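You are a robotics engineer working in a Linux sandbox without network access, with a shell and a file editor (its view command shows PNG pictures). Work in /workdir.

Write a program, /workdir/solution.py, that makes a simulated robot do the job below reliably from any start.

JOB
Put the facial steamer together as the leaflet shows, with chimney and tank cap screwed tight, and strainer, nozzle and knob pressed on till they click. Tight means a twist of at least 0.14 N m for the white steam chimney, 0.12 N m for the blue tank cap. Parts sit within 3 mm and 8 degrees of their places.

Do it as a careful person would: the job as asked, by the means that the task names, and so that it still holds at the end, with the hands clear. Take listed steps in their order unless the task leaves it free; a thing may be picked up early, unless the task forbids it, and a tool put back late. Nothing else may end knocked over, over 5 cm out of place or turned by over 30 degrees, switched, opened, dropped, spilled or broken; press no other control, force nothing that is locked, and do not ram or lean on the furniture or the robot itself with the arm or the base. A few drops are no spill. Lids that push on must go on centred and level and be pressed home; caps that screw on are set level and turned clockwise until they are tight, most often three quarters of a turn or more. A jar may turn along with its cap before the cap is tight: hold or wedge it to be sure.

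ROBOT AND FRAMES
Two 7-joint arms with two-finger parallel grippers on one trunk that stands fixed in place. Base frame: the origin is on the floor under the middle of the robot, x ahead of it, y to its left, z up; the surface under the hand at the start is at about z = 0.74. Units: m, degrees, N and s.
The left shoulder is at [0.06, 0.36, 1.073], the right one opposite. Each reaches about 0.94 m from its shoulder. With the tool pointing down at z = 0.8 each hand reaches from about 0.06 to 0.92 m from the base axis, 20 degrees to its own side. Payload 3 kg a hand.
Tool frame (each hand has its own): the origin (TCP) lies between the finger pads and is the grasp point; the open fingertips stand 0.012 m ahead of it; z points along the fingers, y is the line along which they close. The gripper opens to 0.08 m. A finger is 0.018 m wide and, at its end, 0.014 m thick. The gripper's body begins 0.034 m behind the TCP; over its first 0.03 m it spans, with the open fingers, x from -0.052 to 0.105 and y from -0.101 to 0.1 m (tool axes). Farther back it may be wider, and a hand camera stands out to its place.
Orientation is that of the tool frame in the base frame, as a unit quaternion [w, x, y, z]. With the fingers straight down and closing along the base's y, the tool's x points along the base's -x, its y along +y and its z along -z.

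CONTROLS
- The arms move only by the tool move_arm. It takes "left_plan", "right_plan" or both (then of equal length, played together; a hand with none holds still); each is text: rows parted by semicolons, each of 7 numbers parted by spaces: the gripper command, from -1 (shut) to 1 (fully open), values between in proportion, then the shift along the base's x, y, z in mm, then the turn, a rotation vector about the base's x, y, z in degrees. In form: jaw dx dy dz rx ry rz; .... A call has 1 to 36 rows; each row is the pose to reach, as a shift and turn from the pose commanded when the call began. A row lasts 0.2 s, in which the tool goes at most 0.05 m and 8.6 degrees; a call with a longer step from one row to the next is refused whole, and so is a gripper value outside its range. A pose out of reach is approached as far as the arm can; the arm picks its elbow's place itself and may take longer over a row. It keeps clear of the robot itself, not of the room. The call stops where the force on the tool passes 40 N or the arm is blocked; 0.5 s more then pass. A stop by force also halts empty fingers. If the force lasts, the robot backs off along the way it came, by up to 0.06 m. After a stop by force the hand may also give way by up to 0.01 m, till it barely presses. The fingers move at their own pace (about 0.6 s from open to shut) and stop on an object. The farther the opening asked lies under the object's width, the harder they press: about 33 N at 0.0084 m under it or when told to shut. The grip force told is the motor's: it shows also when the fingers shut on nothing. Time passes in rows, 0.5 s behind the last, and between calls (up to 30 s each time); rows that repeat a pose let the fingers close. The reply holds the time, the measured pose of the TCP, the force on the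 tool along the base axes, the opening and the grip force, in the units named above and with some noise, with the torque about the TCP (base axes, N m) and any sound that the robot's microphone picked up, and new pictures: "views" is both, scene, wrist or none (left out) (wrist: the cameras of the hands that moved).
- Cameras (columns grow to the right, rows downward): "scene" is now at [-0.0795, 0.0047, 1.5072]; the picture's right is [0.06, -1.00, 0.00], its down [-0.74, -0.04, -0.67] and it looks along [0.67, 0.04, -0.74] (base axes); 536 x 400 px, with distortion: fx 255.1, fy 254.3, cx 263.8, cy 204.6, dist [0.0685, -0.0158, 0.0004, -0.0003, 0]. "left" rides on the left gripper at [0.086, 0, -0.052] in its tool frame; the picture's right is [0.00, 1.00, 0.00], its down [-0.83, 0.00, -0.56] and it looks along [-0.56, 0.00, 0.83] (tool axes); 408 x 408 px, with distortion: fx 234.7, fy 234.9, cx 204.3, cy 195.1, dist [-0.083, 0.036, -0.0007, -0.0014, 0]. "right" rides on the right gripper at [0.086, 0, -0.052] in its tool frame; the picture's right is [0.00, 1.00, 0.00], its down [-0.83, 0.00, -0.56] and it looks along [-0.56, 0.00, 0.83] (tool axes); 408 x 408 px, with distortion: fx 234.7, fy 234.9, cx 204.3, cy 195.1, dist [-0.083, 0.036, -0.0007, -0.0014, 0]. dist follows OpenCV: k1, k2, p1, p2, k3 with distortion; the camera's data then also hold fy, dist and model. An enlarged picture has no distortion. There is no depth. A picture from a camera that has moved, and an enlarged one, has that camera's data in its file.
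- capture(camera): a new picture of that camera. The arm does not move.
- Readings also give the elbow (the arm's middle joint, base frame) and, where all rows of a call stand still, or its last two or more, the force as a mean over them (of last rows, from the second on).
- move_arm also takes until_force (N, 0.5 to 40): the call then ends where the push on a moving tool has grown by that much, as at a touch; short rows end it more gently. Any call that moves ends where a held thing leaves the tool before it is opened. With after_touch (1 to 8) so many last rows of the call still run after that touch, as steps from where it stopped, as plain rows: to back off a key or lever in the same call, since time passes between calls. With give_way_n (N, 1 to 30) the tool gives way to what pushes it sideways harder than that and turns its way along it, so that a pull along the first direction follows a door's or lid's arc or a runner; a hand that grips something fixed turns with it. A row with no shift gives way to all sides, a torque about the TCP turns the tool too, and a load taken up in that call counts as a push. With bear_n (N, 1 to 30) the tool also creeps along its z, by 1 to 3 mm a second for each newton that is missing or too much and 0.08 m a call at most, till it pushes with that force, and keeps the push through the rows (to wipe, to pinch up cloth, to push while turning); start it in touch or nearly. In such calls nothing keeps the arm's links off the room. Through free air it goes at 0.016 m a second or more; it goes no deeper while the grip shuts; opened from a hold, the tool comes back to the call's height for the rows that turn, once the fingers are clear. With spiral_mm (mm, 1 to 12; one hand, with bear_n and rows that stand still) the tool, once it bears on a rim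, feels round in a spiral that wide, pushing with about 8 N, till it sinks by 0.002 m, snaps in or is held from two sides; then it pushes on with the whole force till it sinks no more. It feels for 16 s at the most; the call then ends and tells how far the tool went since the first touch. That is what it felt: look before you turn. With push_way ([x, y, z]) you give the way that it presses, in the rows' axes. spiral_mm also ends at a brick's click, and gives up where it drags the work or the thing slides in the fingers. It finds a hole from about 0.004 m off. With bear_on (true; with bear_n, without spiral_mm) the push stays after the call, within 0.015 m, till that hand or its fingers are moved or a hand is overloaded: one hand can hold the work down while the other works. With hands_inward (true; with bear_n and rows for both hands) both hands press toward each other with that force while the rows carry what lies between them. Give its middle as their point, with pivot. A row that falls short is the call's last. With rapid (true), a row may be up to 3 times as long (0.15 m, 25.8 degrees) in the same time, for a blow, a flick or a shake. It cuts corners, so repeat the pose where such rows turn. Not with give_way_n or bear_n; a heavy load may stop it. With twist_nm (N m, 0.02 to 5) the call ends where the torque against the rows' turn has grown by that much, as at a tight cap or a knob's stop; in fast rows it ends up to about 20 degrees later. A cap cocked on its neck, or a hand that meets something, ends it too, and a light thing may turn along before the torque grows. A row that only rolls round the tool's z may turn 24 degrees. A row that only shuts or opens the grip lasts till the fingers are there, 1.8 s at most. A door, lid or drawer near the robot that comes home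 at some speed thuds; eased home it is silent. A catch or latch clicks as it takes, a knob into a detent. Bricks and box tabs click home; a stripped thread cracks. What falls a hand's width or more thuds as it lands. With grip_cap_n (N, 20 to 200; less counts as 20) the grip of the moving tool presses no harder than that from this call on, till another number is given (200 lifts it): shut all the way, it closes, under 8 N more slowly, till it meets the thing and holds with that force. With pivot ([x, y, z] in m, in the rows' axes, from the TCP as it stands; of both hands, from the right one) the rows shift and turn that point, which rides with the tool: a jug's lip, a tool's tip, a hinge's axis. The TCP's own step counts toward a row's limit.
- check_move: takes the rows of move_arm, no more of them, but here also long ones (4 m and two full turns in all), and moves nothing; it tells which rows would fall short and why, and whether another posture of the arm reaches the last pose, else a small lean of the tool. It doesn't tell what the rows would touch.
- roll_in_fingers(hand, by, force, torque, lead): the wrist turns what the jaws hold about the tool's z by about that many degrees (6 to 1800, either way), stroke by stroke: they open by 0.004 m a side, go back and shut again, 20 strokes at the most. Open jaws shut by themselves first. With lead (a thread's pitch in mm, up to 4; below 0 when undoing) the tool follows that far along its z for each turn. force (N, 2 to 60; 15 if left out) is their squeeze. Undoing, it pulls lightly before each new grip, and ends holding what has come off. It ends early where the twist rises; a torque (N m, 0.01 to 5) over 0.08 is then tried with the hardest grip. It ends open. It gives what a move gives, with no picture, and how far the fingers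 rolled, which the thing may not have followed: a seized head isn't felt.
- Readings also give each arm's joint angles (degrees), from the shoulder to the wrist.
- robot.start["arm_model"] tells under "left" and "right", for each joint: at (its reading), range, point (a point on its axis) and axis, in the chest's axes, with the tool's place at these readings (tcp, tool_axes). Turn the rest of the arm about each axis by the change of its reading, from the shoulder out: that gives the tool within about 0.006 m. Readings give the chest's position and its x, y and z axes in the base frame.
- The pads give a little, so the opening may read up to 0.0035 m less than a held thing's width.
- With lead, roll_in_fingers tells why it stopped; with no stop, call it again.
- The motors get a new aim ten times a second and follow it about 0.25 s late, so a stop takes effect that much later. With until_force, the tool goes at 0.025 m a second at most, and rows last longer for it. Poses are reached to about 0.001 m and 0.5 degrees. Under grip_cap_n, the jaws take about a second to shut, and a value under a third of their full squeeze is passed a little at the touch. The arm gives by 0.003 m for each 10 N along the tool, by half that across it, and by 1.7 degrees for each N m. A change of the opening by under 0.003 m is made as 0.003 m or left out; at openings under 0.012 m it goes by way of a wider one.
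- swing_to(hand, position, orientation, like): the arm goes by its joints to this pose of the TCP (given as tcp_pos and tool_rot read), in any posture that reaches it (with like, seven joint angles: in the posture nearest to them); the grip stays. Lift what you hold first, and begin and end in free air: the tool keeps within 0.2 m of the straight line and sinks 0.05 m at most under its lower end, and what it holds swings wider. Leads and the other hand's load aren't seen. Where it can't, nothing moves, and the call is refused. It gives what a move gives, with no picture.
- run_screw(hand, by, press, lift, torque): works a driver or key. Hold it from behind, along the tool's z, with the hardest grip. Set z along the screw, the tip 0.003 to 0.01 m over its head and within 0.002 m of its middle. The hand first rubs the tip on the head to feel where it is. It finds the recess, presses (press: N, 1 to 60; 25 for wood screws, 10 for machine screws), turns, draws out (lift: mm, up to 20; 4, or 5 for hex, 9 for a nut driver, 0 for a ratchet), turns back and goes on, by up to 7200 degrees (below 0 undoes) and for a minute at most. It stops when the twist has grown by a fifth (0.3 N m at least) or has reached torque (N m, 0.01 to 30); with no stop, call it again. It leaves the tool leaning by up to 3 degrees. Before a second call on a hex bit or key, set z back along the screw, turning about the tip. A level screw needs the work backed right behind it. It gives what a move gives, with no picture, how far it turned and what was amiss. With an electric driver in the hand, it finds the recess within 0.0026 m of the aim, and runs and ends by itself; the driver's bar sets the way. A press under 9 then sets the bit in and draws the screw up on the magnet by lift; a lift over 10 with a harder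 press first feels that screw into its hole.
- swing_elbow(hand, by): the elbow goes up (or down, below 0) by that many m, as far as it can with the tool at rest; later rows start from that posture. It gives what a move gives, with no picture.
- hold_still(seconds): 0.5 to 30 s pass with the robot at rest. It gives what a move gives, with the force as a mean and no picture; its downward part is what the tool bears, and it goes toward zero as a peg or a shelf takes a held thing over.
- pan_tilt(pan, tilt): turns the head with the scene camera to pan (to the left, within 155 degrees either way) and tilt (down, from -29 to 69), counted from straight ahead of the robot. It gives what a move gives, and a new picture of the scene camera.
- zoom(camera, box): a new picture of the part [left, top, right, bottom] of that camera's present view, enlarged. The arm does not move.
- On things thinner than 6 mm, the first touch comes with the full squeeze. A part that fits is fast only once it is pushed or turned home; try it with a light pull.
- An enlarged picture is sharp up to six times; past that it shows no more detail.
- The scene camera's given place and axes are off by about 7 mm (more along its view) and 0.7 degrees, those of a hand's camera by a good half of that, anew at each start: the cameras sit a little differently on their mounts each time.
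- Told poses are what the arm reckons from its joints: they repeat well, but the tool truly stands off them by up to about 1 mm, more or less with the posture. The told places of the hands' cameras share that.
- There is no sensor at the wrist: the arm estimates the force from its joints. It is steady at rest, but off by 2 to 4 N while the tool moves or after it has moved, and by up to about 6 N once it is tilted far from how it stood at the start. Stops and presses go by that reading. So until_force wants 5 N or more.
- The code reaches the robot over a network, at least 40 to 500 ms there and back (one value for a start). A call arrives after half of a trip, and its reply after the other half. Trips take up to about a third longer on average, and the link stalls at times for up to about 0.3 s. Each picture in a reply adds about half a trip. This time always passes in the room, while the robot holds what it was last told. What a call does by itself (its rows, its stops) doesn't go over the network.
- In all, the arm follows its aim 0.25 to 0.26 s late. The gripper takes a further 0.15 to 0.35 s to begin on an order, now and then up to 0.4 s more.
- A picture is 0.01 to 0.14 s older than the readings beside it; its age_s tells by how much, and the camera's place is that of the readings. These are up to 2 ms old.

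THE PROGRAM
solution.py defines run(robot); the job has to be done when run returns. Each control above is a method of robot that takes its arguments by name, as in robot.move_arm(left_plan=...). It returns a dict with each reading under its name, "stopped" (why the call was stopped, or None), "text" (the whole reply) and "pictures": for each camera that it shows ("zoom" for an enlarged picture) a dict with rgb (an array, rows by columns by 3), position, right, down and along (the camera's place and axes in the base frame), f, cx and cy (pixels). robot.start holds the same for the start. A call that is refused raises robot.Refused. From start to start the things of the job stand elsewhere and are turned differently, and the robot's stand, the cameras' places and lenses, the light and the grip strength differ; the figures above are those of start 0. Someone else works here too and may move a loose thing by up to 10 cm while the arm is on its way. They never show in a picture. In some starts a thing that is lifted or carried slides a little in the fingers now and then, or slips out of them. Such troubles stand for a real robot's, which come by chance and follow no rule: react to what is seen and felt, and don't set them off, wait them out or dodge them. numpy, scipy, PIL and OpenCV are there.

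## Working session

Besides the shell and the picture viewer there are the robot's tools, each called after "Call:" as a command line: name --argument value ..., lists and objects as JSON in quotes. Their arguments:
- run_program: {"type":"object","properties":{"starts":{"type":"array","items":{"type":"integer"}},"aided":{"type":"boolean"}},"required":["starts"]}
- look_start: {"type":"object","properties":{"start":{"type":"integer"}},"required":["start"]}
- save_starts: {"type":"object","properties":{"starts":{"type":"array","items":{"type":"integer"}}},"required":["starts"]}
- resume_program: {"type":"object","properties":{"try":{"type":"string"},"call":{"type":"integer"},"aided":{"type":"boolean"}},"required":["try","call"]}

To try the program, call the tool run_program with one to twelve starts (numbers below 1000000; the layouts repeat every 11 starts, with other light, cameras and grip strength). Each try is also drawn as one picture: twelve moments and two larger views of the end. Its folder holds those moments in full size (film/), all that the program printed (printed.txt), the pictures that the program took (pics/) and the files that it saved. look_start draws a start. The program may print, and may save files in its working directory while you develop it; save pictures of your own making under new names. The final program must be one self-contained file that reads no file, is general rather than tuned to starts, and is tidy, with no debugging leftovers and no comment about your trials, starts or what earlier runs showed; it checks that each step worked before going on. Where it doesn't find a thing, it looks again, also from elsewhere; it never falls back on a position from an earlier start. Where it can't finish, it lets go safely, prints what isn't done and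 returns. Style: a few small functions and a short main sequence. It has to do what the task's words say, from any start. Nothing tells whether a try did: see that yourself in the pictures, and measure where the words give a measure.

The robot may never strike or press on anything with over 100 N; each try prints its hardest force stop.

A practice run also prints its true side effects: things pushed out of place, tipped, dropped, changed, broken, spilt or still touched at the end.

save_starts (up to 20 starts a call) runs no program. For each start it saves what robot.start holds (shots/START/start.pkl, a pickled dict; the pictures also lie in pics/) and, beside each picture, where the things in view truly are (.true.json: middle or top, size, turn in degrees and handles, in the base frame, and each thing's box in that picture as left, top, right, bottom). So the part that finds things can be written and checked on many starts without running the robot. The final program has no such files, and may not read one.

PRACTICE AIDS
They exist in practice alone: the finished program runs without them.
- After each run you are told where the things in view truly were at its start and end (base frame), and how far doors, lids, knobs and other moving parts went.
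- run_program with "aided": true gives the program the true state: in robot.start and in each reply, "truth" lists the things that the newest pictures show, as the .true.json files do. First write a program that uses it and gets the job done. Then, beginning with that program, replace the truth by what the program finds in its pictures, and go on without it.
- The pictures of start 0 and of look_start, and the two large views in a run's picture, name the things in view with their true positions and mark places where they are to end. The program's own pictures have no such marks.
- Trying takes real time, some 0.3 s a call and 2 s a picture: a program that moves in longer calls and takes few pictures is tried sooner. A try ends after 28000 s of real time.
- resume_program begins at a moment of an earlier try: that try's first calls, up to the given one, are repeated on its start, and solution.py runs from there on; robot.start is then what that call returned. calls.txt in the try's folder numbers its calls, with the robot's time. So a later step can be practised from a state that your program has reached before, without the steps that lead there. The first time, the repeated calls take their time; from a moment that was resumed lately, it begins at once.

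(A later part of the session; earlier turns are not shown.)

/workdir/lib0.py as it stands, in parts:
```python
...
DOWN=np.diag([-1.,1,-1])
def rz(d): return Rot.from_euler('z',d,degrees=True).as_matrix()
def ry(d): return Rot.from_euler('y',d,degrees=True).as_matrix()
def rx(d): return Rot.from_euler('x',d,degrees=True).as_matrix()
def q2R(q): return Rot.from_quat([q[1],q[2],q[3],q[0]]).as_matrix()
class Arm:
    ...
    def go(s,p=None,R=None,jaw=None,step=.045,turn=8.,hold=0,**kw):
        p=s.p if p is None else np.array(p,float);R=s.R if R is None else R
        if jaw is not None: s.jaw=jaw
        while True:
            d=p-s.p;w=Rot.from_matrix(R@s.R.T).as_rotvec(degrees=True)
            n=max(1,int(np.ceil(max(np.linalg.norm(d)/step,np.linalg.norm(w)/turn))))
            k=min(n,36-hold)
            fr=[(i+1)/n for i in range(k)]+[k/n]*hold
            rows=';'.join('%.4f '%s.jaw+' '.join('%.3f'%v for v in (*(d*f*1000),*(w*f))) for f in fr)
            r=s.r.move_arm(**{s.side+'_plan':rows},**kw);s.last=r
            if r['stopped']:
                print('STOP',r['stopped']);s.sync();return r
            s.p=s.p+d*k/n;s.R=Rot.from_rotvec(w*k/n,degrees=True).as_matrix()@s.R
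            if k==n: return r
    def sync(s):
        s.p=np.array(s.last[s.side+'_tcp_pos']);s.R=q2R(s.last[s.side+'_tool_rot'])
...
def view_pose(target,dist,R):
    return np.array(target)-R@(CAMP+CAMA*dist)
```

View /workdir/pics/m.png

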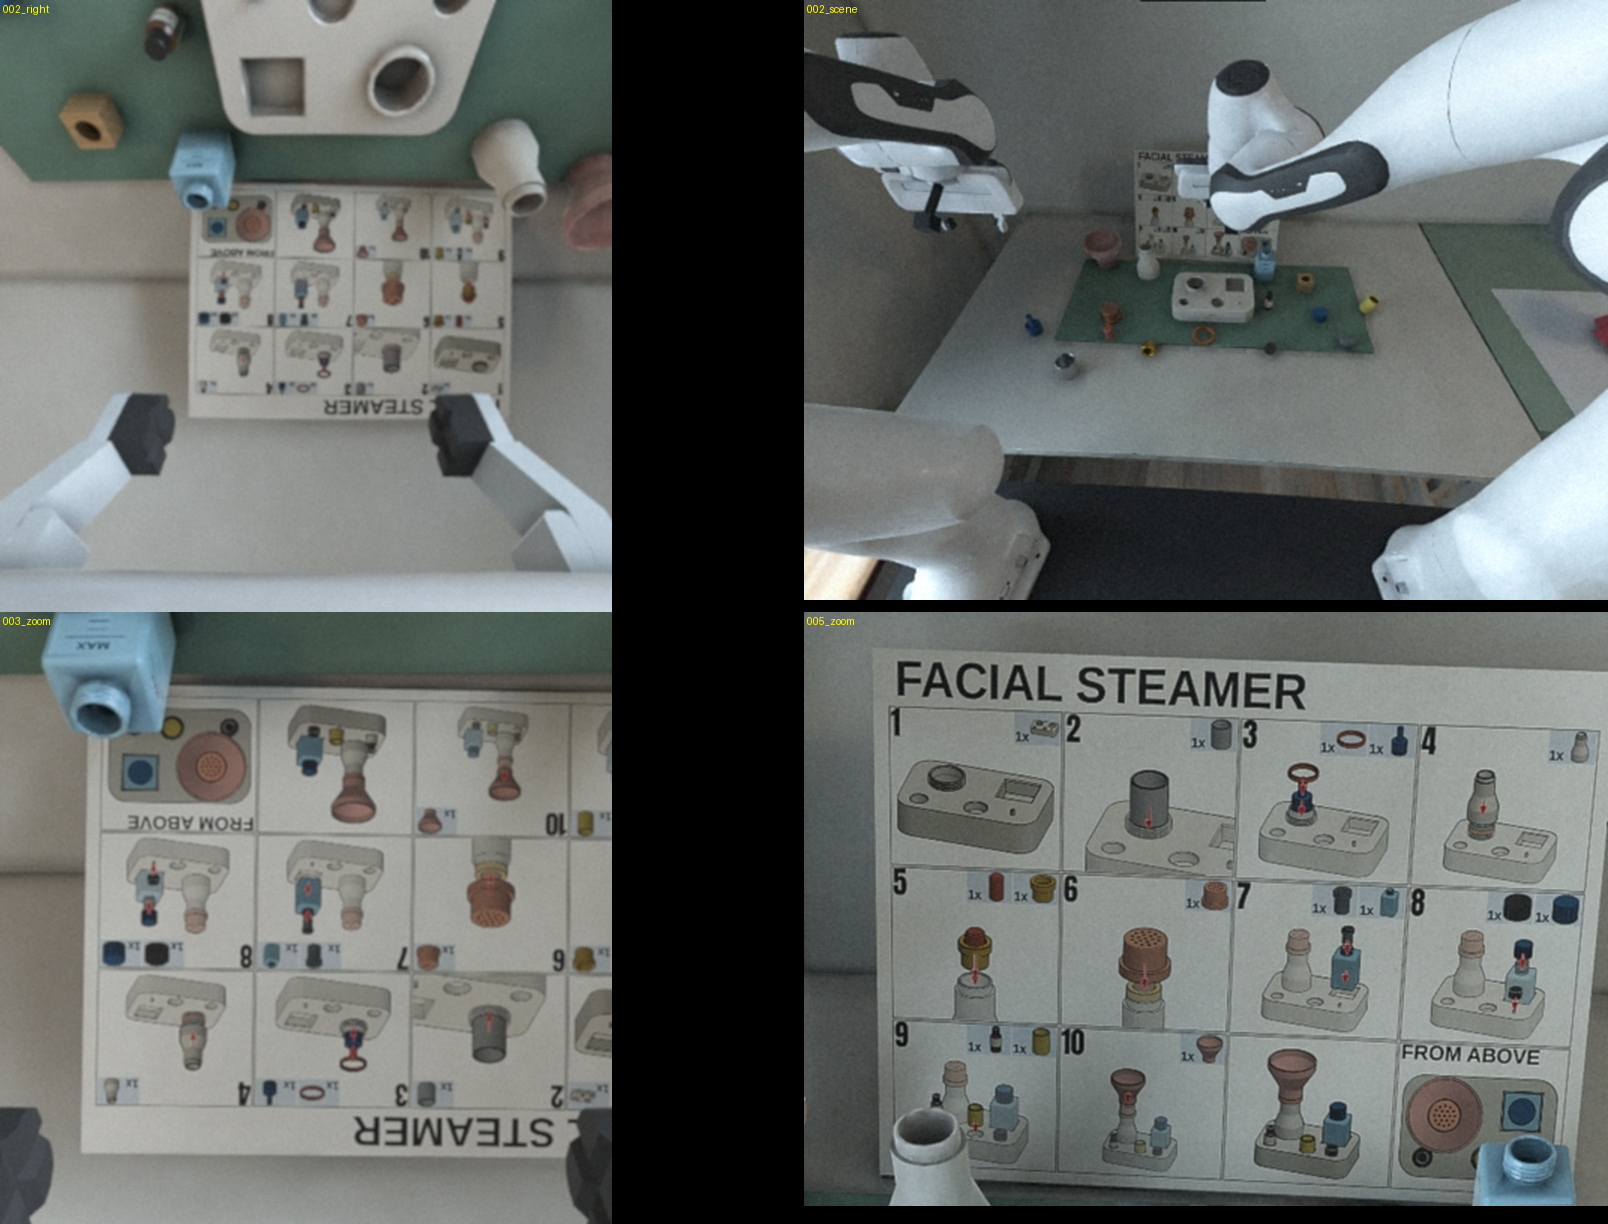

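View /workdir/runs/003_start0/film.png

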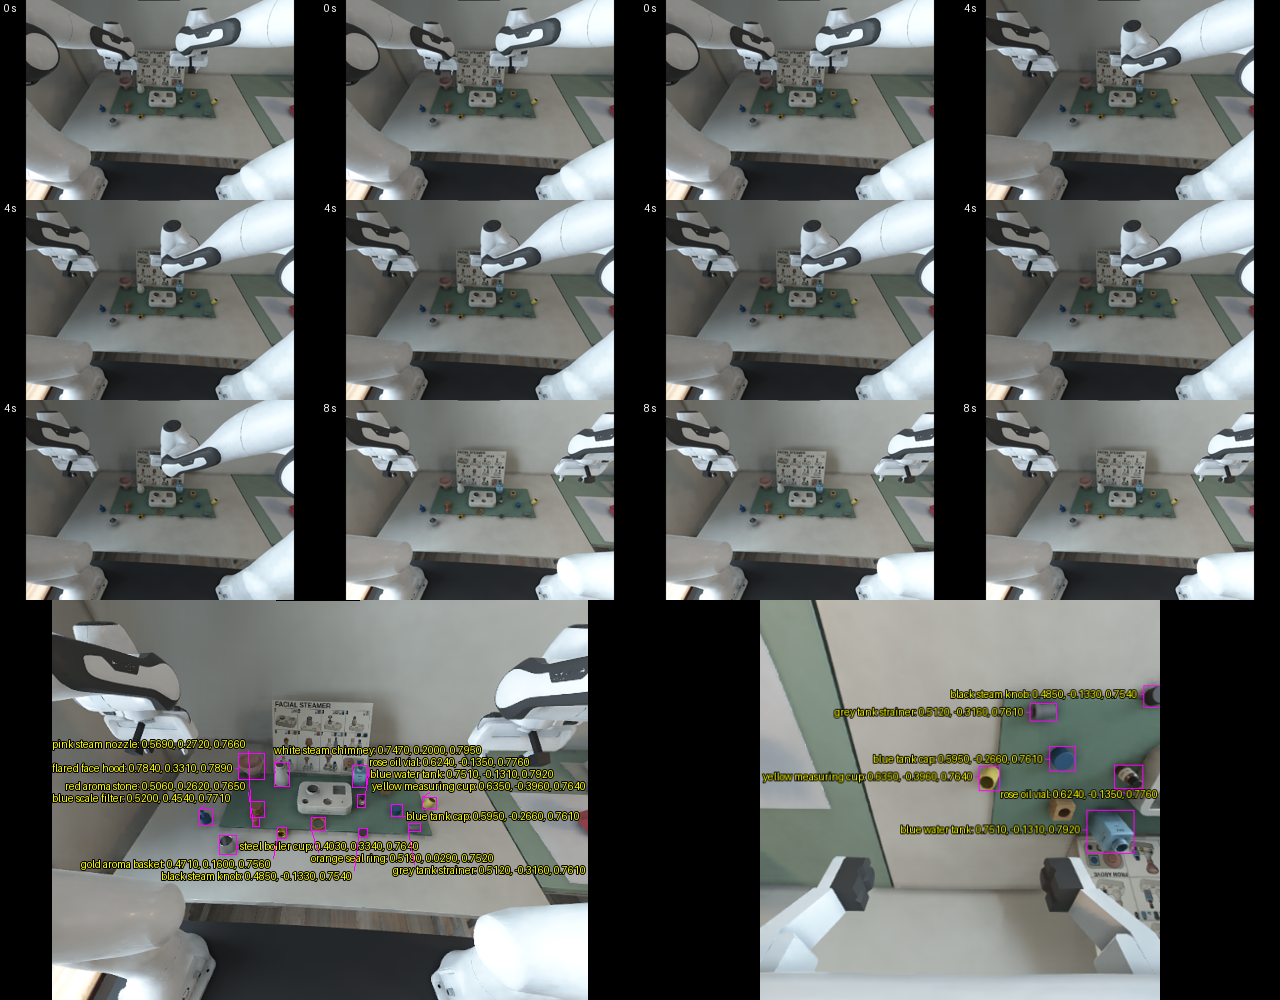

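```bash
cd /workdir; cat >> lib0.py <<'E'
LOG=[]
def proj(pic,P):
    d=np.atleast_2d(P)-pic['position']
    x=d@pic['right']/(d@pic['along']);y=d@pic['down']/(d@pic['along'])
    if 'dist' in pic:
        k=pic['dist'];r2=x*x+y*y;g=1+k[0]*r2+k[1]*r2*r2;x,y=x*g,y*g
    return np.c_[pic['cx']+pic['f']*x,pic['cy']+pic['f']*y]
def shot(robot,arm,target,mag,tag,**extra):
    st=robot.start['pictures'][arm.side];p0=np.array(robot.start[arm.side+'_tcp_pos']);R0=q2R(robot.start[arm.side+'_tool_rot'])
    M=arm.R@R0.T
    pic=dict(st,position=arm.p+M@(st['position']-p0),right=M@st['right'],down=M@st['down'],along=M@st['along'])
    u,v=proj(pic,target)[0];h=204/mag
    u=np.clip(u,h,408-h);v=np.clip(v,h,408-h)
    r=robot.zoom(camera=arm.side,box=[int(round(a)) for a in(u-h,v-h,u+h,v+h)])
    LOG.append(dict(tag=tag,side=arm.side,pic=r['pictures']['zoom'],reading={k:v for k,v in r.items() if k!='pictures'},last={k:v for k,v in arm.last.items() if k!='pictures'},p=arm.p.copy(),R=arm.R.copy(),**extra))
    return r
def dump(robot): pickle.dump(dict(start=robot.start,log=LOG),open('log.pkl','wb'))
E
cat lib0.py > solution.py; cat >> solution.py <<'E'
def run(robot):
    L=Arm(robot,'left');Rr=Arm(robot,'right')
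    print(robot.start.keys()); print(robot.start['truth'])
    r=L.go([.5,.45,1.08])
    r=Rr.go([.6,-.02,1.08],ry(-25)@DOWN,hold=2)
    for y in (150,195,240):
        for x in (157,209,261,313):
            r=robot.zoom(camera='right',box=[x-34,y-34,x+34,y+34])
    print(r)
    base=np.array([.637,.01,.795])
    for A,O,sg in ((Rr,L,1),(L,Rr,-1)):
        O.go([.45,.45*sg,1.08],DOWN)
        for yaw,t in ((0,34),(0,0),(45,10),(90,20),(135,0),(180,10),(-45,0),(-80,15)):
            R=rz(yaw*sg)@ry(t)@DOWN
            r=A.go(view_pose(base,.27,R),R,hold=2)
            print(yaw,t,r[A.side+'_tcp_pos'],A.p,r[A.side+'_joint angles'])
            shot(robot,A,base,1.8,'base')
            if yaw==180:
                A.go(view_pose(base,.27,rz(90*sg)@DOWN),rz(90*sg)@DOWN);A.go(view_pose(base,.27,DOWN),DOWN)
        A.go([.5,-.3*sg,1.08],DOWN)
        for j in (1,0,-1):
            r=A.go(jaw=j,hold=5)
            shot(robot,A,A.p+A.R@[0,0,0],6 if j<0 else 1.7,'fingers')
            if j==1:
                shot(robot,A,A.p+A.R@[0,.045,0],5,'fingers');shot(robot,A,A.p+A.R@[0,-.045,0],5,'fingers')
        A.go(jaw=1,hold=4)
    dump(robot)
E
```

```text
(no output)
```

Call:
run_program --starts '[0]' --aided true

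```text
start 0: the program ran to its end; ended at 89 s after 72 calls; force stops 0; side effects: none; picture: runs/004_start0/film.png
truly, at the start (base frame, m): steel boiler cup middle [0.403, 0.334, 0.764], turned 167.0 degrees; blue scale filter middle [0.52, 0.454, 0.771], turned -17.0 degrees; orange seal ring middle [0.519, 0.029, 0.752], turned -22.0 degrees; gold aroma basket middle [0.471, 0.16, 0.756], turned -103.0 degrees; red aroma stone middle [0.506, 0.262, 0.765], turned 18.0 degrees; flared face hood middle [0.784, 0.331, 0.789], turned -170.0 degrees; blue water tank middle [0.751, -0.131, 0.792], turned 0.0 degrees; yellow measuring cup middle [0.635, -0.396, 0.764], turned 11.0 degrees; rose oil vial middle [0.624, -0.135, 0.776], turned -61.0 degrees; white steam chimney middle [0.747, 0.2, 0.795], turned -90.0 degrees; pink steam nozzle middle [0.569, 0.272, 0.766], turned -157.0 degrees; grey tank strainer middle [0.512, -0.316, 0.761], turned 157.0 degrees; blue tank cap middle [0.595, -0.266, 0.761], turned -115.0 degrees; black steam knob middle [0.485, -0.133, 0.754], turned 170.0 degrees; steamer base middle [0.637, 0.01, 0.776], turned -90.0 degrees; steamer board middle [0.647, 0.01, 0.761], turned -90.0 degrees
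truly, at the end (base frame, m): steel boiler cup middle [0.403, 0.334, 0.764], turned 167.0 degrees; blue scale filter middle [0.52, 0.454, 0.771], turned -17.0 degrees; orange seal ring middle [0.519, 0.029, 0.752], turned -22.0 degrees; gold aroma basket middle [0.471, 0.16, 0.756], turned -103.0 degrees; red aroma stone middle [0.506, 0.262, 0.765], turned 18.0 degrees; flared face hood middle [0.784, 0.331, 0.789], turned -170.0 degrees; blue water tank middle [0.751, -0.131, 0.792], turned 0.0 degrees; yellow measuring cup middle [0.635, -0.396, 0.764], turned 11.0 degrees; rose oil vial middle [0.624, -0.135, 0.776], turned -61.0 degrees; white steam chimney middle [0.747, 0.2, 0.795], turned -90.0 degrees; pink steam nozzle middle [0.569, 0.272, 0.766], turned -157.0 degrees; grey tank strainer middle [0.512, -0.316, 0.761], turned 157.0 degrees; blue tank cap middle [0.595, -0.266, 0.761], turned -115.0 degrees; black steam knob middle [0.485, -0.133, 0.754], turned 170.0 degrees
01],
        [101, 106, 104]],

       [[159, 160, 153],
        [159, 161, 154],
        [160, 161, 155],
        ...,
        [ 98, 101, 102],
        [ 99, 103, 101],
        [101, 107, 105]],

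       ...,

       [[ 30,  30,  30],
        [ 30,  31,  30],
        [ 31,  31,  30],
        ...,
        [121, 122, 118],
        [122, 125, 119],
        [121, 123, 119]],

       [[ 31,  31,  32],
        [ 32,  32,  33],
        [ 33,  32,  32],
        ...,
        [121, 122, 116],
        [121, 123, 117],
        [122, 123, 118]],

       [[ 29,  31,  31],
        [ 32,  33,  32],
        [ 30,  30,  30],
        ...,
        [123, 124, 118],
        [123, 123, 119],
        [122, 123, 118]]], shape=(408, 408, 3), dtype=uint8)}}}
0 34 [0.6669, 0.0056, 0.9873] [0.67823845 0.01       0.97379738] [23.7, 64.4, 12.1, 27.8, 2.4, 110.9, 31.7]
0 0 [0.56, 0.0052, 0.9805] [0.571206 0.01     0.96629 ] [26.4, 15.1, 11.2, 114.6, -11.0, 44.7, 44.4]
45 10 [0.6009, -0.0193, 0.9894] [ 0.61221573 -0.01478427  0.97511273] [17.5, 22.1, 16.7, 101.3, -7.7, 59.9, -8.0]
90 20 [0.6256, 0.0025, 0.9931] [0.637      0.00675849 0.97846282] [19.6, 31.5, 19.9, 86.1, -20.9, 72.9, -44.7]
135 0 [0.6721, -0.0417, 0.9805] [ 0.68352338 -0.03652338  0.96629   ] [1.0, 34.9, 31.2, 87.4, -10.6, 64.3, -102.4]
180 10 [0.6608, 0.0055, 0.9894] [0.67205024 0.01       0.97511273] [3.4, 35.9, 36.0, 86.9, -23.9, 63.1, -135.5]
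-45 0 [0.5795, 0.0514, 0.9805] [0.59047662 0.05652338 0.96629   ] [34.3, 24.6, 6.7, 98.6, -12.6, 57.1, 92.0]
-80 15 [0.623, 0.0237, 0.9918] [0.63366265 0.02892703 0.97748218] [28.6, 25.9, 4.9, 95.4, 5.4, 56.1, 110.2]
0 34 [0.6647, 0.0349, 0.9788] [0.67823845 0.01       0.97379738] [20.7, 67.7, 12.1, 23.5, 3.9, 118.1, 29.2]
0 0 [0.5582, 0.0351, 0.9717] [0.571206 0.01     0.96629 ] [19.6, 14.0, 14.2, 116.6, -5.8, 48.4, 37.0]
45 10 [0.5989, 0.06, 0.9807] [0.61221573 0.03478427 0.97511273] [14.0, 22.2, 17.6, 101.6, -9.2, 65.6, -9.8]
90 20 [0.6237, 0.038, 0.9844] [0.637      0.01324151 0.97846282] [17.4, 29.8, 20.3, 90.1, -25.5, 74.7, -44.2]
135 0 [0.6698, 0.0816, 0.9716] [0.68352338 0.05652338 0.96629   ] [-1.5, 30.4, 30.5, 95.5, -15.5, 59.1, -101.3]
180 10 [0.6592, 0.0345, 0.9807] [0.67205024 0.01       0.97511273] [-2.2, 29.6, 36.4, 99.1, -27.0, 52.0, -134.6]
-45 0 [0.5769, -0.0114, 0.9715] [ 0.59047662 -0.03652338  0.96629   ] [26.3, 21.1, 10.7, 105.5, -6.7, 53.5, 85.1]
-80 15 [0.6203, 0.016, 0.9829] [ 0.63366265 -0.00892703  0.97748218] [20.9, 22.1, 8.9, 103.5, 11.6, 51.2, 102.1]
```

```bash
cd /workdir; ls runs/004_start0; head -c 2500 runs/004_start0/printed.txt; python3 - <<'E'
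from PIL import Image
import glob
fs=sorted(glob.glob('/workdir/runs/004_start0/pics/*_zoom.png'))[:12]
W=Image.new('RGB',(408*4,408*3))
for i,f in enumerate(fs): W.paste(Image.open(f),((i%4)*408,(i//4)*408))
W.rotate(180).save('/workdir/pics/m.png')
E
```

```text
calls.txt
film
film.png
log.pkl
pics
printed.txt
solution.py
dict_keys(['stopped', 'text', 'time_s', 'left_tcp_pos', 'left_tool_rot', 'left_force', 'left_wrist_torque', 'left_width', 'left_grip_force', 'left_joint angles', 'left_elbow', 'right_tcp_pos', 'right_tool_rot', 'right_force', 'right_wrist_torque', 'right_width', 'right_grip_force', 'right_joint angles', 'right_elbow', 'chest position', 'chest axes', 'head pan, tilt', 'truth', 'pictures', 'arm_model'])
[{'name': 'steel boiler cup', 'centre': [0.403, 0.334, 0.764], 'size': [0.044, 0.044, 0.049], 'yaw': 167.0, 'tilt': 0, 'foot_top_z': [0.74, 0.789]}, {'name': 'blue scale filter', 'centre': [0.52, 0.454, 0.771], 'size': [0.036, 0.036, 0.062], 'yaw': -17.0, 'tilt': 0, 'foot_top_z': [0.74, 0.802]}, {'name': 'orange seal ring', 'centre': [0.519, 0.029, 0.752], 'size': [0.054, 0.054, 0.008], 'yaw': -22.0, 'tilt': 0, 'foot_top_z': [0.748, 0.756]}, {'name': 'gold aroma basket', 'centre': [0.471, 0.16, 0.756], 'size': [0.035, 0.035, 0.027], 'yaw': -103.0, 'tilt': 79, 'foot_top_z': [0.73, 0.783]}, {'name': 'red aroma stone', 'centre': [0.506, 0.262, 0.765], 'size': [0.02, 0.02, 0.034], 'yaw': 18.0, 'tilt': 0, 'foot_top_z': [0.748, 0.782]}, {'name': 'flared face hood', 'centre': [0.784, 0.331, 0.789], 'size': [0.104, 0.104, 0.082], 'yaw': -170.0, 'tilt': 0, 'foot_top_z': [0.748, 0.83]}, {'name': 'blue water tank', 'centre': [0.751, -0.131, 0.792], 'size': [0.05, 0.05, 0.089], 'yaw': 0.0, 'tilt': 0, 'foot_top_z': [0.748, 0.837]}, {'name': 'yellow measuring cup', 'centre':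 [0.635, -0.396, 0.764], 'size': [0.032, 0.032, 0.04], 'yaw': 11.0, 'tilt': 19, 'foot_top_z': [0.739, 0.789]}, {'name': 'rose oil vial', 'centre': [0.624, -0.135, 0.776], 'size': [0.024, 0.024, 0.056], 'yaw': -61.0, 'tilt': 0, 'foot_top_z': [0.748, 0.804]}, {'name': 'white steam chimney', 'centre': [0.747, 0.2, 0.795], 'size': [0.062, 0.062, 0.095], 'yaw': -90.0, 'tilt': 0, 'foot_top_z': [0.748, 0.843]}, {'name': 'pink steam nozzle', 'centre': [0.569, 0.272, 0.766], 'size': [0.052, 0.052, 0.036], 'yaw': -157.0, 'tilt': 0, 'foot_top_z': [0.748, 0.784]}, {'name': 'grey tank strainer', 'centre': [0.512, -0.316, 0.761], 'size': [0.027, 0.027, 0.034], 'yaw': 157.0, 'tilt': 84, 'foot_top_z': [0.742, 0.779]}, {'name': 'blue tank cap', 'centre': [0.595, -0.266, 0.761], 'size': [0.036, 0.036, 0.027], 'yaw': -115.0, 'tilt': 0, 'foot_top_z': [0.748, 0.775]}, {'name': 'black steam knob', 'centre': [0.485, -0.133, 0.754], 'size': [0.028, 0.028, 0.017], 'yaw': 170.0, 'tilt': 28, 'foot_top_z': [0.739, 0.769]}, {'name'
```

View /workdir/pics/m.png

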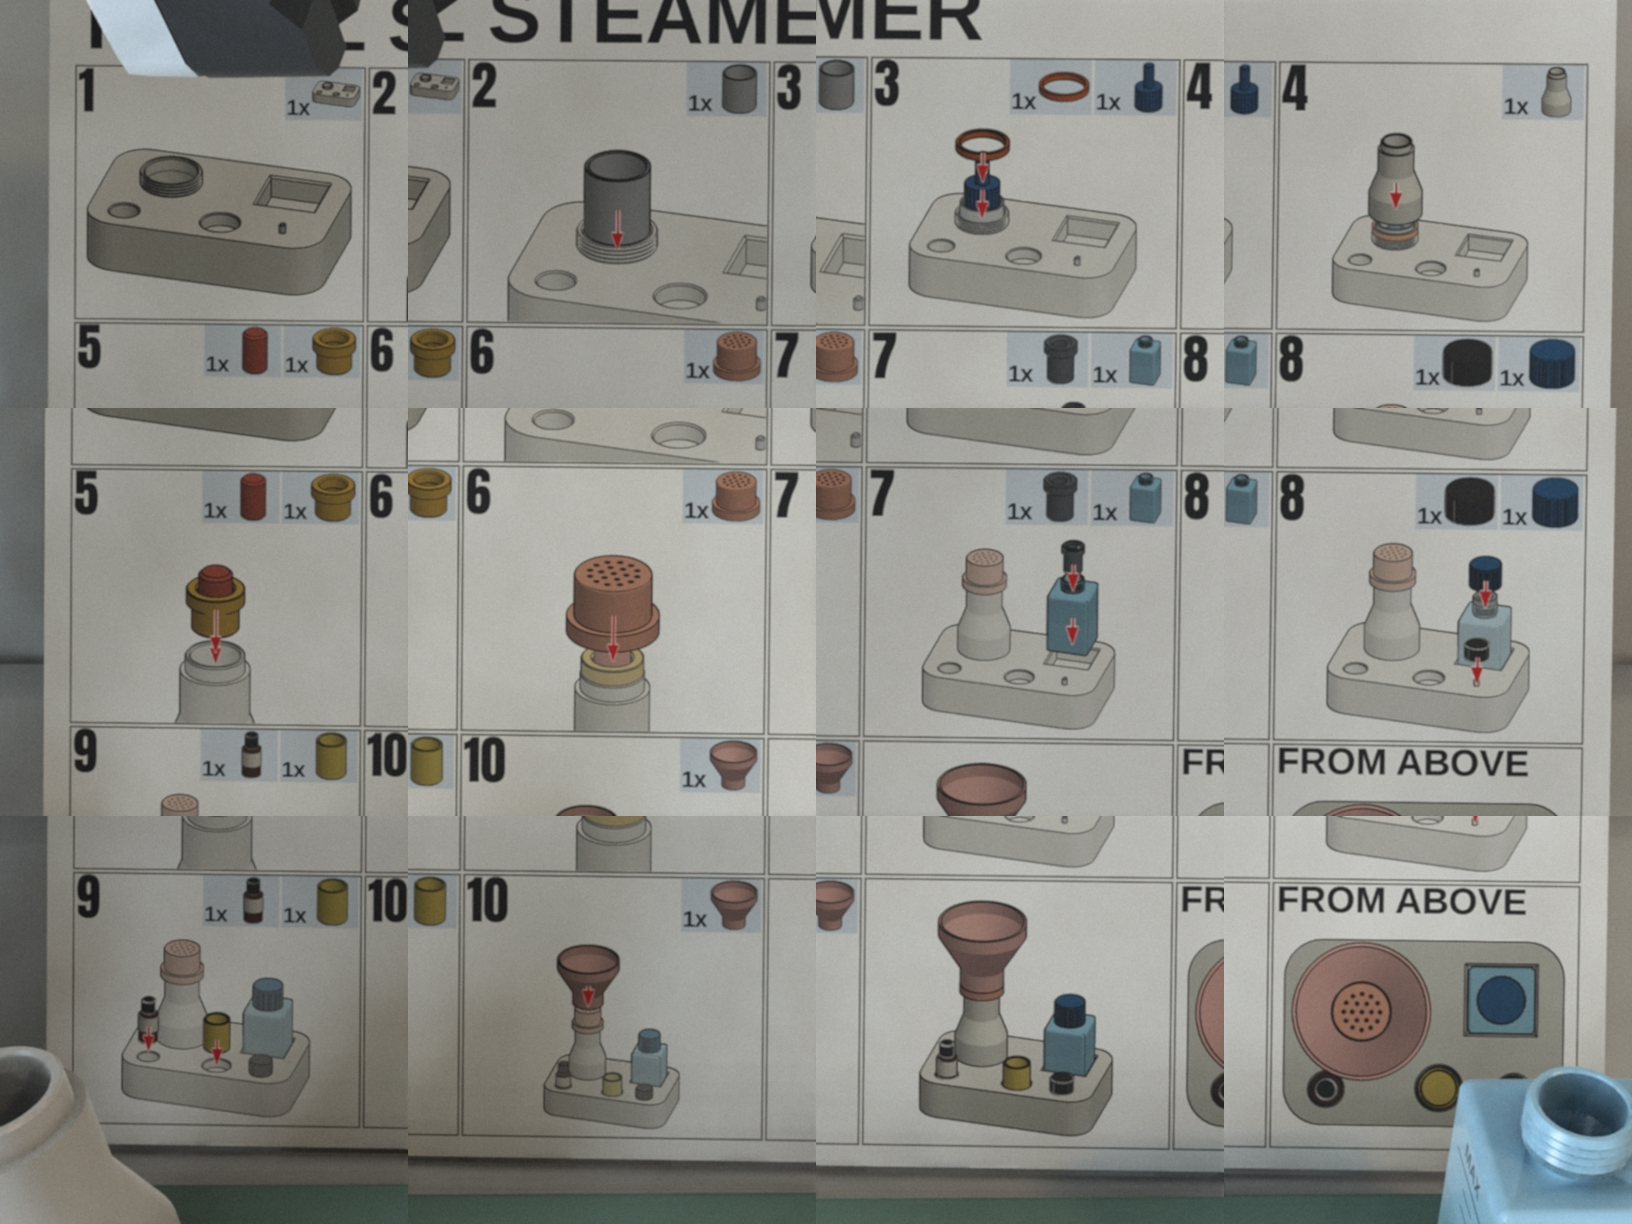

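```bash
cd /workdir; python3 - <<'E'
from PIL import Image
import pickle
d=pickle.load(open('runs/004_start0/log.pkl','rb'))
L=d['log']
print([(i,l['tag'],l['side']) for i,l in enumerate(L)])
print({k:v for k,v in L[0]['reading'].items() if k!='truth'})
idx=[0,1,3,5,8,9,10,12]
W=Image.new('RGB',(408*4,408*2))
for i,j in enumerate(idx): W.paste(Image.fromarray(L[j]['pic']['rgb']),((i%4)*408,(i//4)*408))
W.save('/workdir/pics/m.png')
for l in L[8:13]: print(l['last']['right_width'],{k:v for k,v in l['pic'].items() if k!='rgb'})
E
```

```text
[(0, 'base', 'right'), (1, 'base', 'right'), (2, 'base', 'right'), (3, 'base', 'right'), (4, 'base', 'right'), (5, 'base', 'right'), (6, 'base', 'right'), (7, 'base', 'right'), (8, 'fingers', 'right'), (9, 'fingers', 'right'), (10, 'fingers', 'right'), (11, 'fingers', 'right'), (12, 'fingers', 'right'), (13, 'base', 'left'), (14, 'base', 'left'), (15, 'base', 'left'), (16, 'base', 'left'), (17, 'base', 'left'), (18, 'base', 'left'), (19, 'base', 'left'), (20, 'base', 'left'), (21, 'fingers', 'left'), (22, 'fingers', 'left'), (23, 'fingers', 'left'), (24, 'fingers', 'left'), (25, 'fingers', 'left')]
{'stopped': None, 'text': '1.75 times; it has an f, cx and cy of its own', '1.75 times; it has an f, cx and cy of its own': ''}
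0.08 {'position': array([ 0.3958, -0.3056,  1.1345]), 'right': array([-0.001 ,  1.    ,  0.0021]), 'down': array([ 7.417e-01, -6.000e-04,  6.707e-01]), 'along': array([ 0.6707,  0.0023, -0.7417]), 'f': 379.3, 'cx': 200.0, 'cy': 45.0, 'age_s': 0.035}
0.08 {'position': array([ 0.3958, -0.3056,  1.1345]), 'right': array([-0.0011,  1.    ,  0.0021]), 'down': array([ 7.417e-01, -6.000e-04,  6.707e-01]), 'along': array([ 0.6707,  0.0023, -0.7417]), 'f': 1082.7, 'cx': -334.9, 'cy': -289.8, 'age_s': 0.034}
0.08 {'position': array([ 0.3958, -0.3056,  1.1345]), 'right': array([-0.0011,  1.    ,  0.0021]), 'down': array([ 7.417e-01, -6.000e-04,  6.707e-01]), 'along': array([ 0.6707,  0.0023, -0.7417]), 'f': 1089.2, 'cx': 728.1, 'cy': -290.6, 'age_s': 0.021}
0.04 {'position': array([ 0.3958, -0.3056,  1.1345]), 'right': array([-0.0011,  1.    ,  0.0021]), 'down': array([ 7.417e-01, -6.000e-04,  6.707e-01]), 'along': array([ 0.6707,  0.0023, -0.7417]), 'f': 379.3, 'cx': 200.0, 'cy': 45.0, 'age_s': 0.022}
0.0 {'position': array([ 0.3958, -0.3056,  1.1345]), 'right': array([-0.0011,  1.    ,  0.0021]), 'down': array([ 7.417e-01, -6.000e-04,  6.707e-01]), 'along': array([ 0.6707,  0.0023, -0.7417]), 'f': 1339.0, 'cx': 193.1, 'cy': -401.6, 'age_s': 0.029}
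```

View /workdir/pics/m.png

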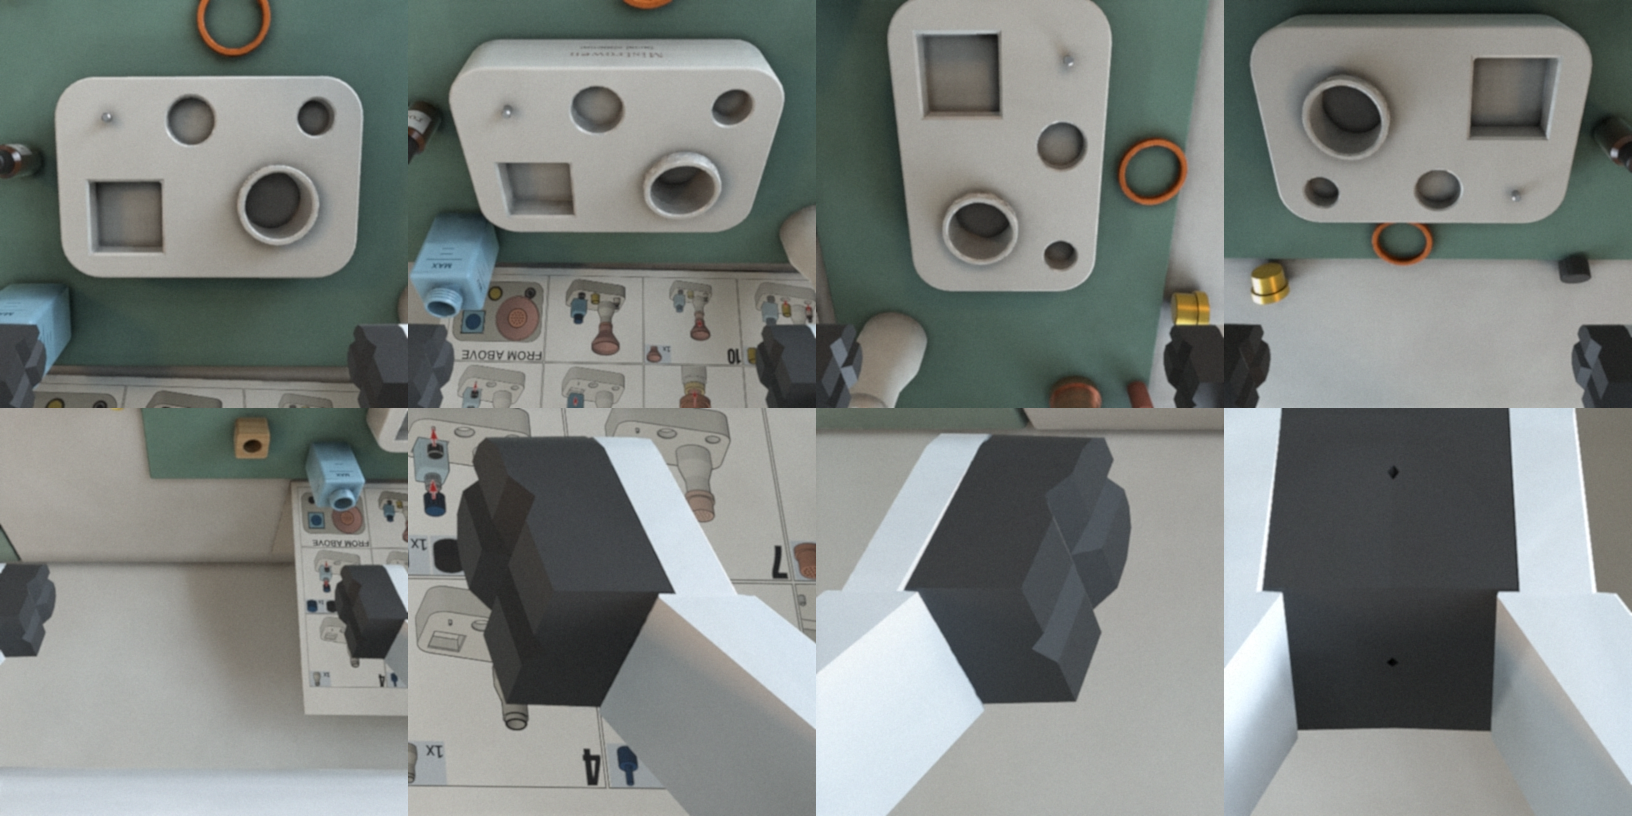

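```bash
cd /workdir; python3 - <<'E'
s=open('lib0.py').read()
s=s.replace("            if k==n: return r\n","""            if np.linalg.norm(s.p-r[s.side+'_tcp_pos'])>.003 or 'short' in r['text']:
                print('SHORT',s.p,r[s.side+'_tcp_pos'],r['text'][:200]);s.sync();return r
            if k==n: return r
""")
open('lib0.py','w').write(s)
E
cat lib0.py > solution.py; cat >> solution.py <<'E'
def run(robot):
    L=Arm(robot,'left');Rr=Arm(robot,'right')
    T={t['name']:t for t in robot.start['truth']}
    key=tuple(T['steel boiler cup']['centre'][:2])
    if key==(.403,.334):
        todo=[('steel boiler cup',.008,0),('blue scale filter',.004,0),('orange seal ring',-.005,0),('red aroma stone',.002,0),('pink steam nozzle',.002,0),('white steam chimney',.012,0),('flared face hood',0,90),('blue water tank',.02,0),('rose oil vial',.0,90),('blue tank cap',.0,0)]
    elif key==(.543,.261):
        todo=[('gold aroma basket',-.002,90),('black steam knob',-.002,0),('grey tank strainer',0,0)]
    else:
        todo=[('yellow measuring cup',0.002,90)]
    L.go([.45,.45,1.05]);Rr.go([.45,-.45,1.05])
    for name,dz,yaw in todo:
        t=T[name];c=np.array(t['centre']);top=t['foot_top_z'][1];size=max(t['size'])
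        A,O,sg=(L,Rr,1) if c[1]>0 and 'cup' not in name[-3:] or 'boiler' in name else (Rr,L,-1)
        O.go([.45,-.4*sg,1.05],DOWN)
        R=rz(-yaw*sg)@DOWN
        A.go([c[0],c[1],1.0],R)
        for tl in (0,25):
            Rv=R@ry(tl); d=.2 if size>.06 else .17
            A.go(view_pose(c,d,Rv),Rv,hold=2)
            shot(robot,A,c,min(6,408*d/235/size/1.5),'table',name=name,t=t)
        g=np.array([c[0],c[1],top-dz]);w=t['size'][0]+.02
        if 'hood' in name: g=g+R@[0,-.050,0];w=.03
        if 'filter' in name: w=.04
        A.go(g+[0,0,.06],R,jaw=min(1,w/.04-1))
        r=A.go(g,step=.02,hold=2)
        jaw=-1 if 'ring' not in name else .052/.04-1
        r=A.go(jaw=jaw,hold=4)
        print(name,'width',r[A.side+'_width'],'force',r[A.side+'_grip_force'],r[A.side+'_force'])
        A.go([g[0],g[1],1.0])
        off=A.R.T@(c-g)
        shot(robot,A,A.p+A.R@off,min(6,408*.11/235/size/1.3),'own',name=name,t=t,off=off)
        Rh=rz(-90*sg)@DOWN;P=np.array([.52,0,1.0])
        A.go(P-Rh@off,Rh,hold=1)
        Rv=rz(90*sg)@ry(-56)@DOWN;d=.24 if size>.06 else .21
        O.go(view_pose(P,d,Rv),Rv,hold=2)
        shot(robot,O,P,min(6,408*d/235/size/1.25),'side',name=name,t=t,holder=(A.p.copy(),A.R.copy()),off=off)
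        R2=rx(-55*sg)@Rh
        A.go(P-R2@off,R2,hold=2)
        shot(robot,O,P,min(6,408*d/235/size/1.4),'below',name=name,t=t,holder=(A.p.copy(),A.R.copy()),off=off)
        A.go(P-Rh@off,Rh)
        O.go([.45,-.4*sg,1.05],DOWN)
        A.go([g[0],g[1],1.0],R);A.go(g+[0,0,.02]);r=A.go(g+[0,0,.0005],step=.01)
        print('  end width',r[A.side+'_width'])
        A.go(jaw=min(1,w/.04-1),hold=3);A.go([g[0],g[1],1.0]);A.go(jaw=1)
    dump(robot)
E
```

```text
(no output)
```

Call:
run_program --starts '[0,4,2]' --aided true

```text
start 0: the program ran to its end; ended at 407 s after 242 calls; force stops 0; side effects: none; picture: runs/005_start0/film.png
truly, at the start (base frame, m): steel boiler cup middle [0.403, 0.334, 0.764], turned 167.0 degrees; blue scale filter middle [0.52, 0.454, 0.771], turned -17.0 degrees; orange seal ring middle [0.519, 0.029, 0.752], turned -22.0 degrees; gold aroma basket middle [0.471, 0.16, 0.756], turned -103.0 degrees; red aroma stone middle [0.506, 0.262, 0.765], turned 18.0 degrees; flared face hood middle [0.784, 0.331, 0.789], turned -170.0 degrees; blue water tank middle [0.751, -0.131, 0.792], turned 0.0 degrees; yellow measuring cup middle [0.635, -0.396, 0.764], turned 11.0 degrees; rose oil vial middle [0.624, -0.135, 0.776], turned -61.0 degrees; white steam chimney middle [0.747, 0.2, 0.795], turned -90.0 degrees; pink steam nozzle middle [0.569, 0.272, 0.766], turned -157.0 degrees; grey tank strainer middle [0.512, -0.316, 0.761], turned 157.0 degrees; blue tank cap middle [0.595, -0.266, 0.761], turned -115.0 degrees; black steam knob middle [0.485, -0.133, 0.754], turned 170.0 degrees; steamer base middle [0.637, 0.01, 0.776], turned -90.0 degrees; steamer board middle [0.647, 0.01, 0.761], turned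 -90.0 degrees
truly, at the end (base frame, m): steel boiler cup middle [0.403, 0.334, 0.764], turned 168.0 degrees; blue scale filter middle [0.519, 0.454, 0.771], turned -17.0 degrees; orange seal ring middle [0.519, 0.027, 0.752], turned -23.0 degrees; gold aroma basket middle [0.471, 0.16, 0.756], turned -103.0 degrees; red aroma stone middle [0.506, 0.262, 0.765], turned 18.0 degrees; flared face hood middle [0.784, 0.332, 0.789], turned -169.0 degrees; blue water tank middle [0.751, -0.13, 0.792], turned 0.0 degrees; yellow measuring cup middle [0.635, -0.396, 0.764], turned 11.0 degrees; rose oil vial middle [0.624, -0.135, 0.776], turned -61.0 degrees; white steam chimney middle [0.747, 0.2, 0.795], turned -90.0 degrees; pink steam nozzle middle [0.569, 0.271, 0.766], turned -157.0 degrees; grey tank strainer middle [0.512, -0.316, 0.761], turned 157.0 degrees; blue tank cap middle [0.534, -0.207, 0.761], turned -114.0 degrees; black steam knob middle [0.485, -0.133, 0.754], turned 170.0 degrees; steamer base middle [0.637, 0.01, 0.776], turned -90.0 degrees; steamer board middle [0.647, 0.01, 0.761], turned -90.0 degrees
steel boiler cup width 0.043 force 33.0 [-0.6, -1.8, -1.1]
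  end width 0.043
blue scale filter width 0.0128 force 32.8 [2.1, -2.6, -1.1]
  end width 0.0128
orange seal ring width 0.052 force 0.2 [0.8, -0.7, -1.4]
SHORT [0.519  0.029  0.7615] [0.5191, 0.028, 0.7675] time_s: 120.9
left_tcp_pos: [0.5191, 0.028, 0.7675]
left_tool_rot: [0.002, 0.002, 1.0, -0.006]
left_force: [-3.2, 0.9, 11.9]
left_wrist_torque: [-0.16, 0.27, -0.09]
left_width: 0.0514
left_grip_force:
  end width 0.0514
SHORT [0.519 0.029 1.   ] [0.5188, 0.0302, 0.9943] time_s: 125.0
left_tcp_pos: [0.5188, 0.0302, 0.9943]
left_tool_rot: [0.001, 0.003, 1.0, -0.001]
left_force: [1.0, -2.9, -2.1]
left_wrist_torque: [0.19, 0.16, -0.07]
left_width: 0.0738
left_grip_force:
red aroma stone width 0.0192 force 32.9 [0.7, -1.8, -1.2]
  end width 0.0192
pink steam nozzle width 0.0428 force 33.0 [1.4, -2.7, -2.3]
  end width 0.0428
SHORT [0.77096213 0.2        0.90894933] [0.764, 0.1995, 0.9087] time_s: 212.4
left_tcp_pos: [0.764, 0.1995, 0.9087]
left_tool_rot: [-0.19, -0.002, 0.982, 0.0]
left_force: [1.9, -1.4, -1.0]
left_wrist_torque: [0.11, 0.41, 0.06]
left_width: 0.0798
left_grip_force: 0
white steam chimney width 0.0414 force 31.8 [-0.1, -2.6, -1.3]
  end width 0.0414
flared face hood width 0.0016 force 32.9 [1.1, -1.9, -3.0]
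  end width 0.0016
SHORT [ 0.77496213 -0.131       0.90594933] [0.7612, -0.132, 0.9053] time_s: 293.9
left_tcp_pos: [0.4505, 0.4002, 1.0494]
left_tool_rot: [-0.001, -0.001, 1.0, 0.003]
left_force: [3.3, -2.2, -0.2]
left_wrist_torque: [0.19, 0.38, -0.01]
left_width: 0.0796
left_grip_force
blue water tank width 0.0498 force 32.4 [1.8, 1.7, 1.0]
  end width 0.0498
rose oil vial width 0.0156 force 32.8 [0.2, -1.6, 0.8]
  end width 0.0158
blue tank cap width 0.0 force 25.4 [0.0, -2.1, 0.7]
  end width 0.0

start 4: the program ran to its end; ended at 124 s after 74 calls; force stops 0; side effects: none; picture: runs/005_start4/film.png
truly, at the start (base frame, m): steel boiler cup middle [0.543, 0.261, 0.772], turned -99.0 degrees; blue scale filter middle [0.556, 0.19, 0.779], turned -50.0 degrees; orange seal ring middle [0.586, 0.416, 0.749], turned 117.0 degrees; gold aroma basket middle [0.632, 0.165, 0.761], turned 115.0 degrees; red aroma stone middle [0.652, 0.311, 0.765], turned -140.0 degrees; flared face hood middle [0.918, 0.327, 0.781], turned -54.0 degrees; blue water tank middle [0.702, -0.162, 0.792], turned 179.0 degrees; yellow measuring cup middle [0.504, 0.02, 0.756], turned 86.0 degrees; rose oil vial middle [0.851, -0.267, 0.776], turned -134.0 degrees; white steam chimney middle [0.748, 0.257, 0.775], turned 123.0 degrees; pink steam nozzle middle [0.686, 0.44, 0.758], turned -109.0 degrees; grey tank strainer middle [0.713, -0.436, 0.757], turned -129.0 degrees; blue tank cap middle [0.451, -0.119, 0.753], turned -148.0 degrees; black steam knob middle [0.635, -0.379, 0.756], turned 63.0 degrees; steamer base middle [0.687, 0.01, 0.776], turned -90.0 degrees; steamer board middle [0.697, 0.01, 0.761], turned -90.0 degrees
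truly, at the end (base frame, m): steel boiler cup middle [0.543, 0.261, 0.772], turned -99.0 degrees; blue scale filter middle [0.556, 0.19, 0.779], turned -50.0 degrees; orange seal ring middle [0.586, 0.416, 0.749], turned 117.0 degrees; gold aroma basket middle [0.632, 0.165, 0.761], turned 115.0 degrees; red aroma stone middle [0.652, 0.311, 0.765], turned -140.0 degrees; flared face hood middle [0.918, 0.327, 0.781], turned -54.0 degrees; blue water tank middle [0.702, -0.162, 0.792], turned 179.0 degrees; yellow measuring cup middle [0.504, 0.02, 0.756], turned 86.0 degrees; rose oil vial middle [0.851, -0.267, 0.776], turned -134.0 degrees; white steam chimney middle [0.749, 0.258, 0.775], turned 103.0 degrees; pink steam nozzle middle [0.686, 0.44, 0.758], turned -109.0 degrees; grey tank strainer middle [0.714, -0.436, 0.757], turned -129.0 degrees; blue tank cap middle [0.451, -0.119, 0.753], turned -148.0 degrees; black steam knob middle [0.635, -0.379, 0.756], turned 63.0 degrees
gold aroma basket width 0.0343 force 40.0 [1.1, -0.7, -0.4]
  end width 0.0343
black steam knob width 0.0268 force 39.8 [0.5, -0.1, 0.2]
  end width 0.0268
grey tank strainer width 0.0257 force 40.0 [-0.1, 0.5, 2.1]
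  end width 0.0257

start 2: the program ran to its end; ended at 45 s after 26 calls; force stops 1, the hardest at 40 N; side effects: none; picture: runs/005_start2/film.png
truly, at the start (base frame, m): steel boiler cup middle [0.591, 0.323, 0.772], turned -17.0 degrees; blue scale filter middle [0.502, 0.499, 0.771], turned -95.0 degrees; orange seal ring middle [0.589, 0.494, 0.744], turned 115.0 degrees; gold aroma basket middle [0.354, 0.301, 0.753], turned 20.0 degrees; red aroma stone middle [0.713, 0.495, 0.757], turned -49.0 degrees; flared face hood middle [0.885, 0.426, 0.778], turned 151.0 degrees; blue water tank middle [0.504, -0.063, 0.792], turned 17.0 degrees; yellow measuring cup middle [0.778, -0.152, 0.768], turned -81.0 degrees; rose oil vial middle [0.539, -0.295, 0.776], turned -55.0 degrees; white steam chimney middle [0.488, 0.045, 0.77], turned 27.0 degrees; pink steam nozzle middle [0.419, 0.146, 0.758], turned 30.0 degrees; grey tank strainer middle [0.734, -0.32, 0.76], turned -110.0 degrees; blue tank cap middle [0.595, -0.097, 0.761], turned -41.0 degrees; black steam knob middle [0.742, 0.015, 0.756], turned 76.0 degrees; steamer base middle [0.637, 0.06, 0.776], turned -90.0 degrees; steamer board middle [0.647, 0.06, 0.761], turned -90.0 degrees
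truly, at the end (base frame, m): steel boiler cup middle [0.591, 0.323, 0.772], turned -17.0 degrees; blue scale filter middle [0.502, 0.499, 0.771], turned -95.0 degrees; orange seal ring middle [0.589, 0.494, 0.744], turned 115.0 degrees; gold aroma basket middle [0.354, 0.301, 0.753], turned 20.0 degrees; red aroma stone middle [0.713, 0.495, 0.757], turned -49.0 degrees; flared face hood middle [0.885, 0.426, 0.778], turned 151.0 degrees; blue water tank middle [0.504, -0.063, 0.792], turned 17.0 degrees; yellow measuring cup middle [0.778, -0.152, 0.768], turned -81.0 degrees; rose oil vial middle [0.539, -0.295, 0.776], turned -55.0 degrees; white steam chimney middle [0.488, 0.045, 0.77], turned 27.0 degrees; pink steam nozzle middle [0.419, 0.146, 0.758], turned 30.0 degrees; grey tank strainer middle [0.734, -0.32, 0.76], turned -110.0 degrees; blue tank cap middle [0.595, -0.097, 0.761], turned -41.0 degrees; black steam knob middle [0.742, 0.015, 0.756], turned 76.0 degrees; steamer leaflet middle [0.921, 0.04, 0.873], turned -89.0 degrees; steamer base middle [0.637, 0.06, 0.776], turned -90.0 degrees
STOP stopped in row 6 (right hand): the force on the tool passed its limit at 40 N (the readings are from after the stop); the commanded pose is now the measured one
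yellow measuring cup width 0.0521 force 0.3 [0.2, -1.8, 0.9]
  end width 0.0521
```

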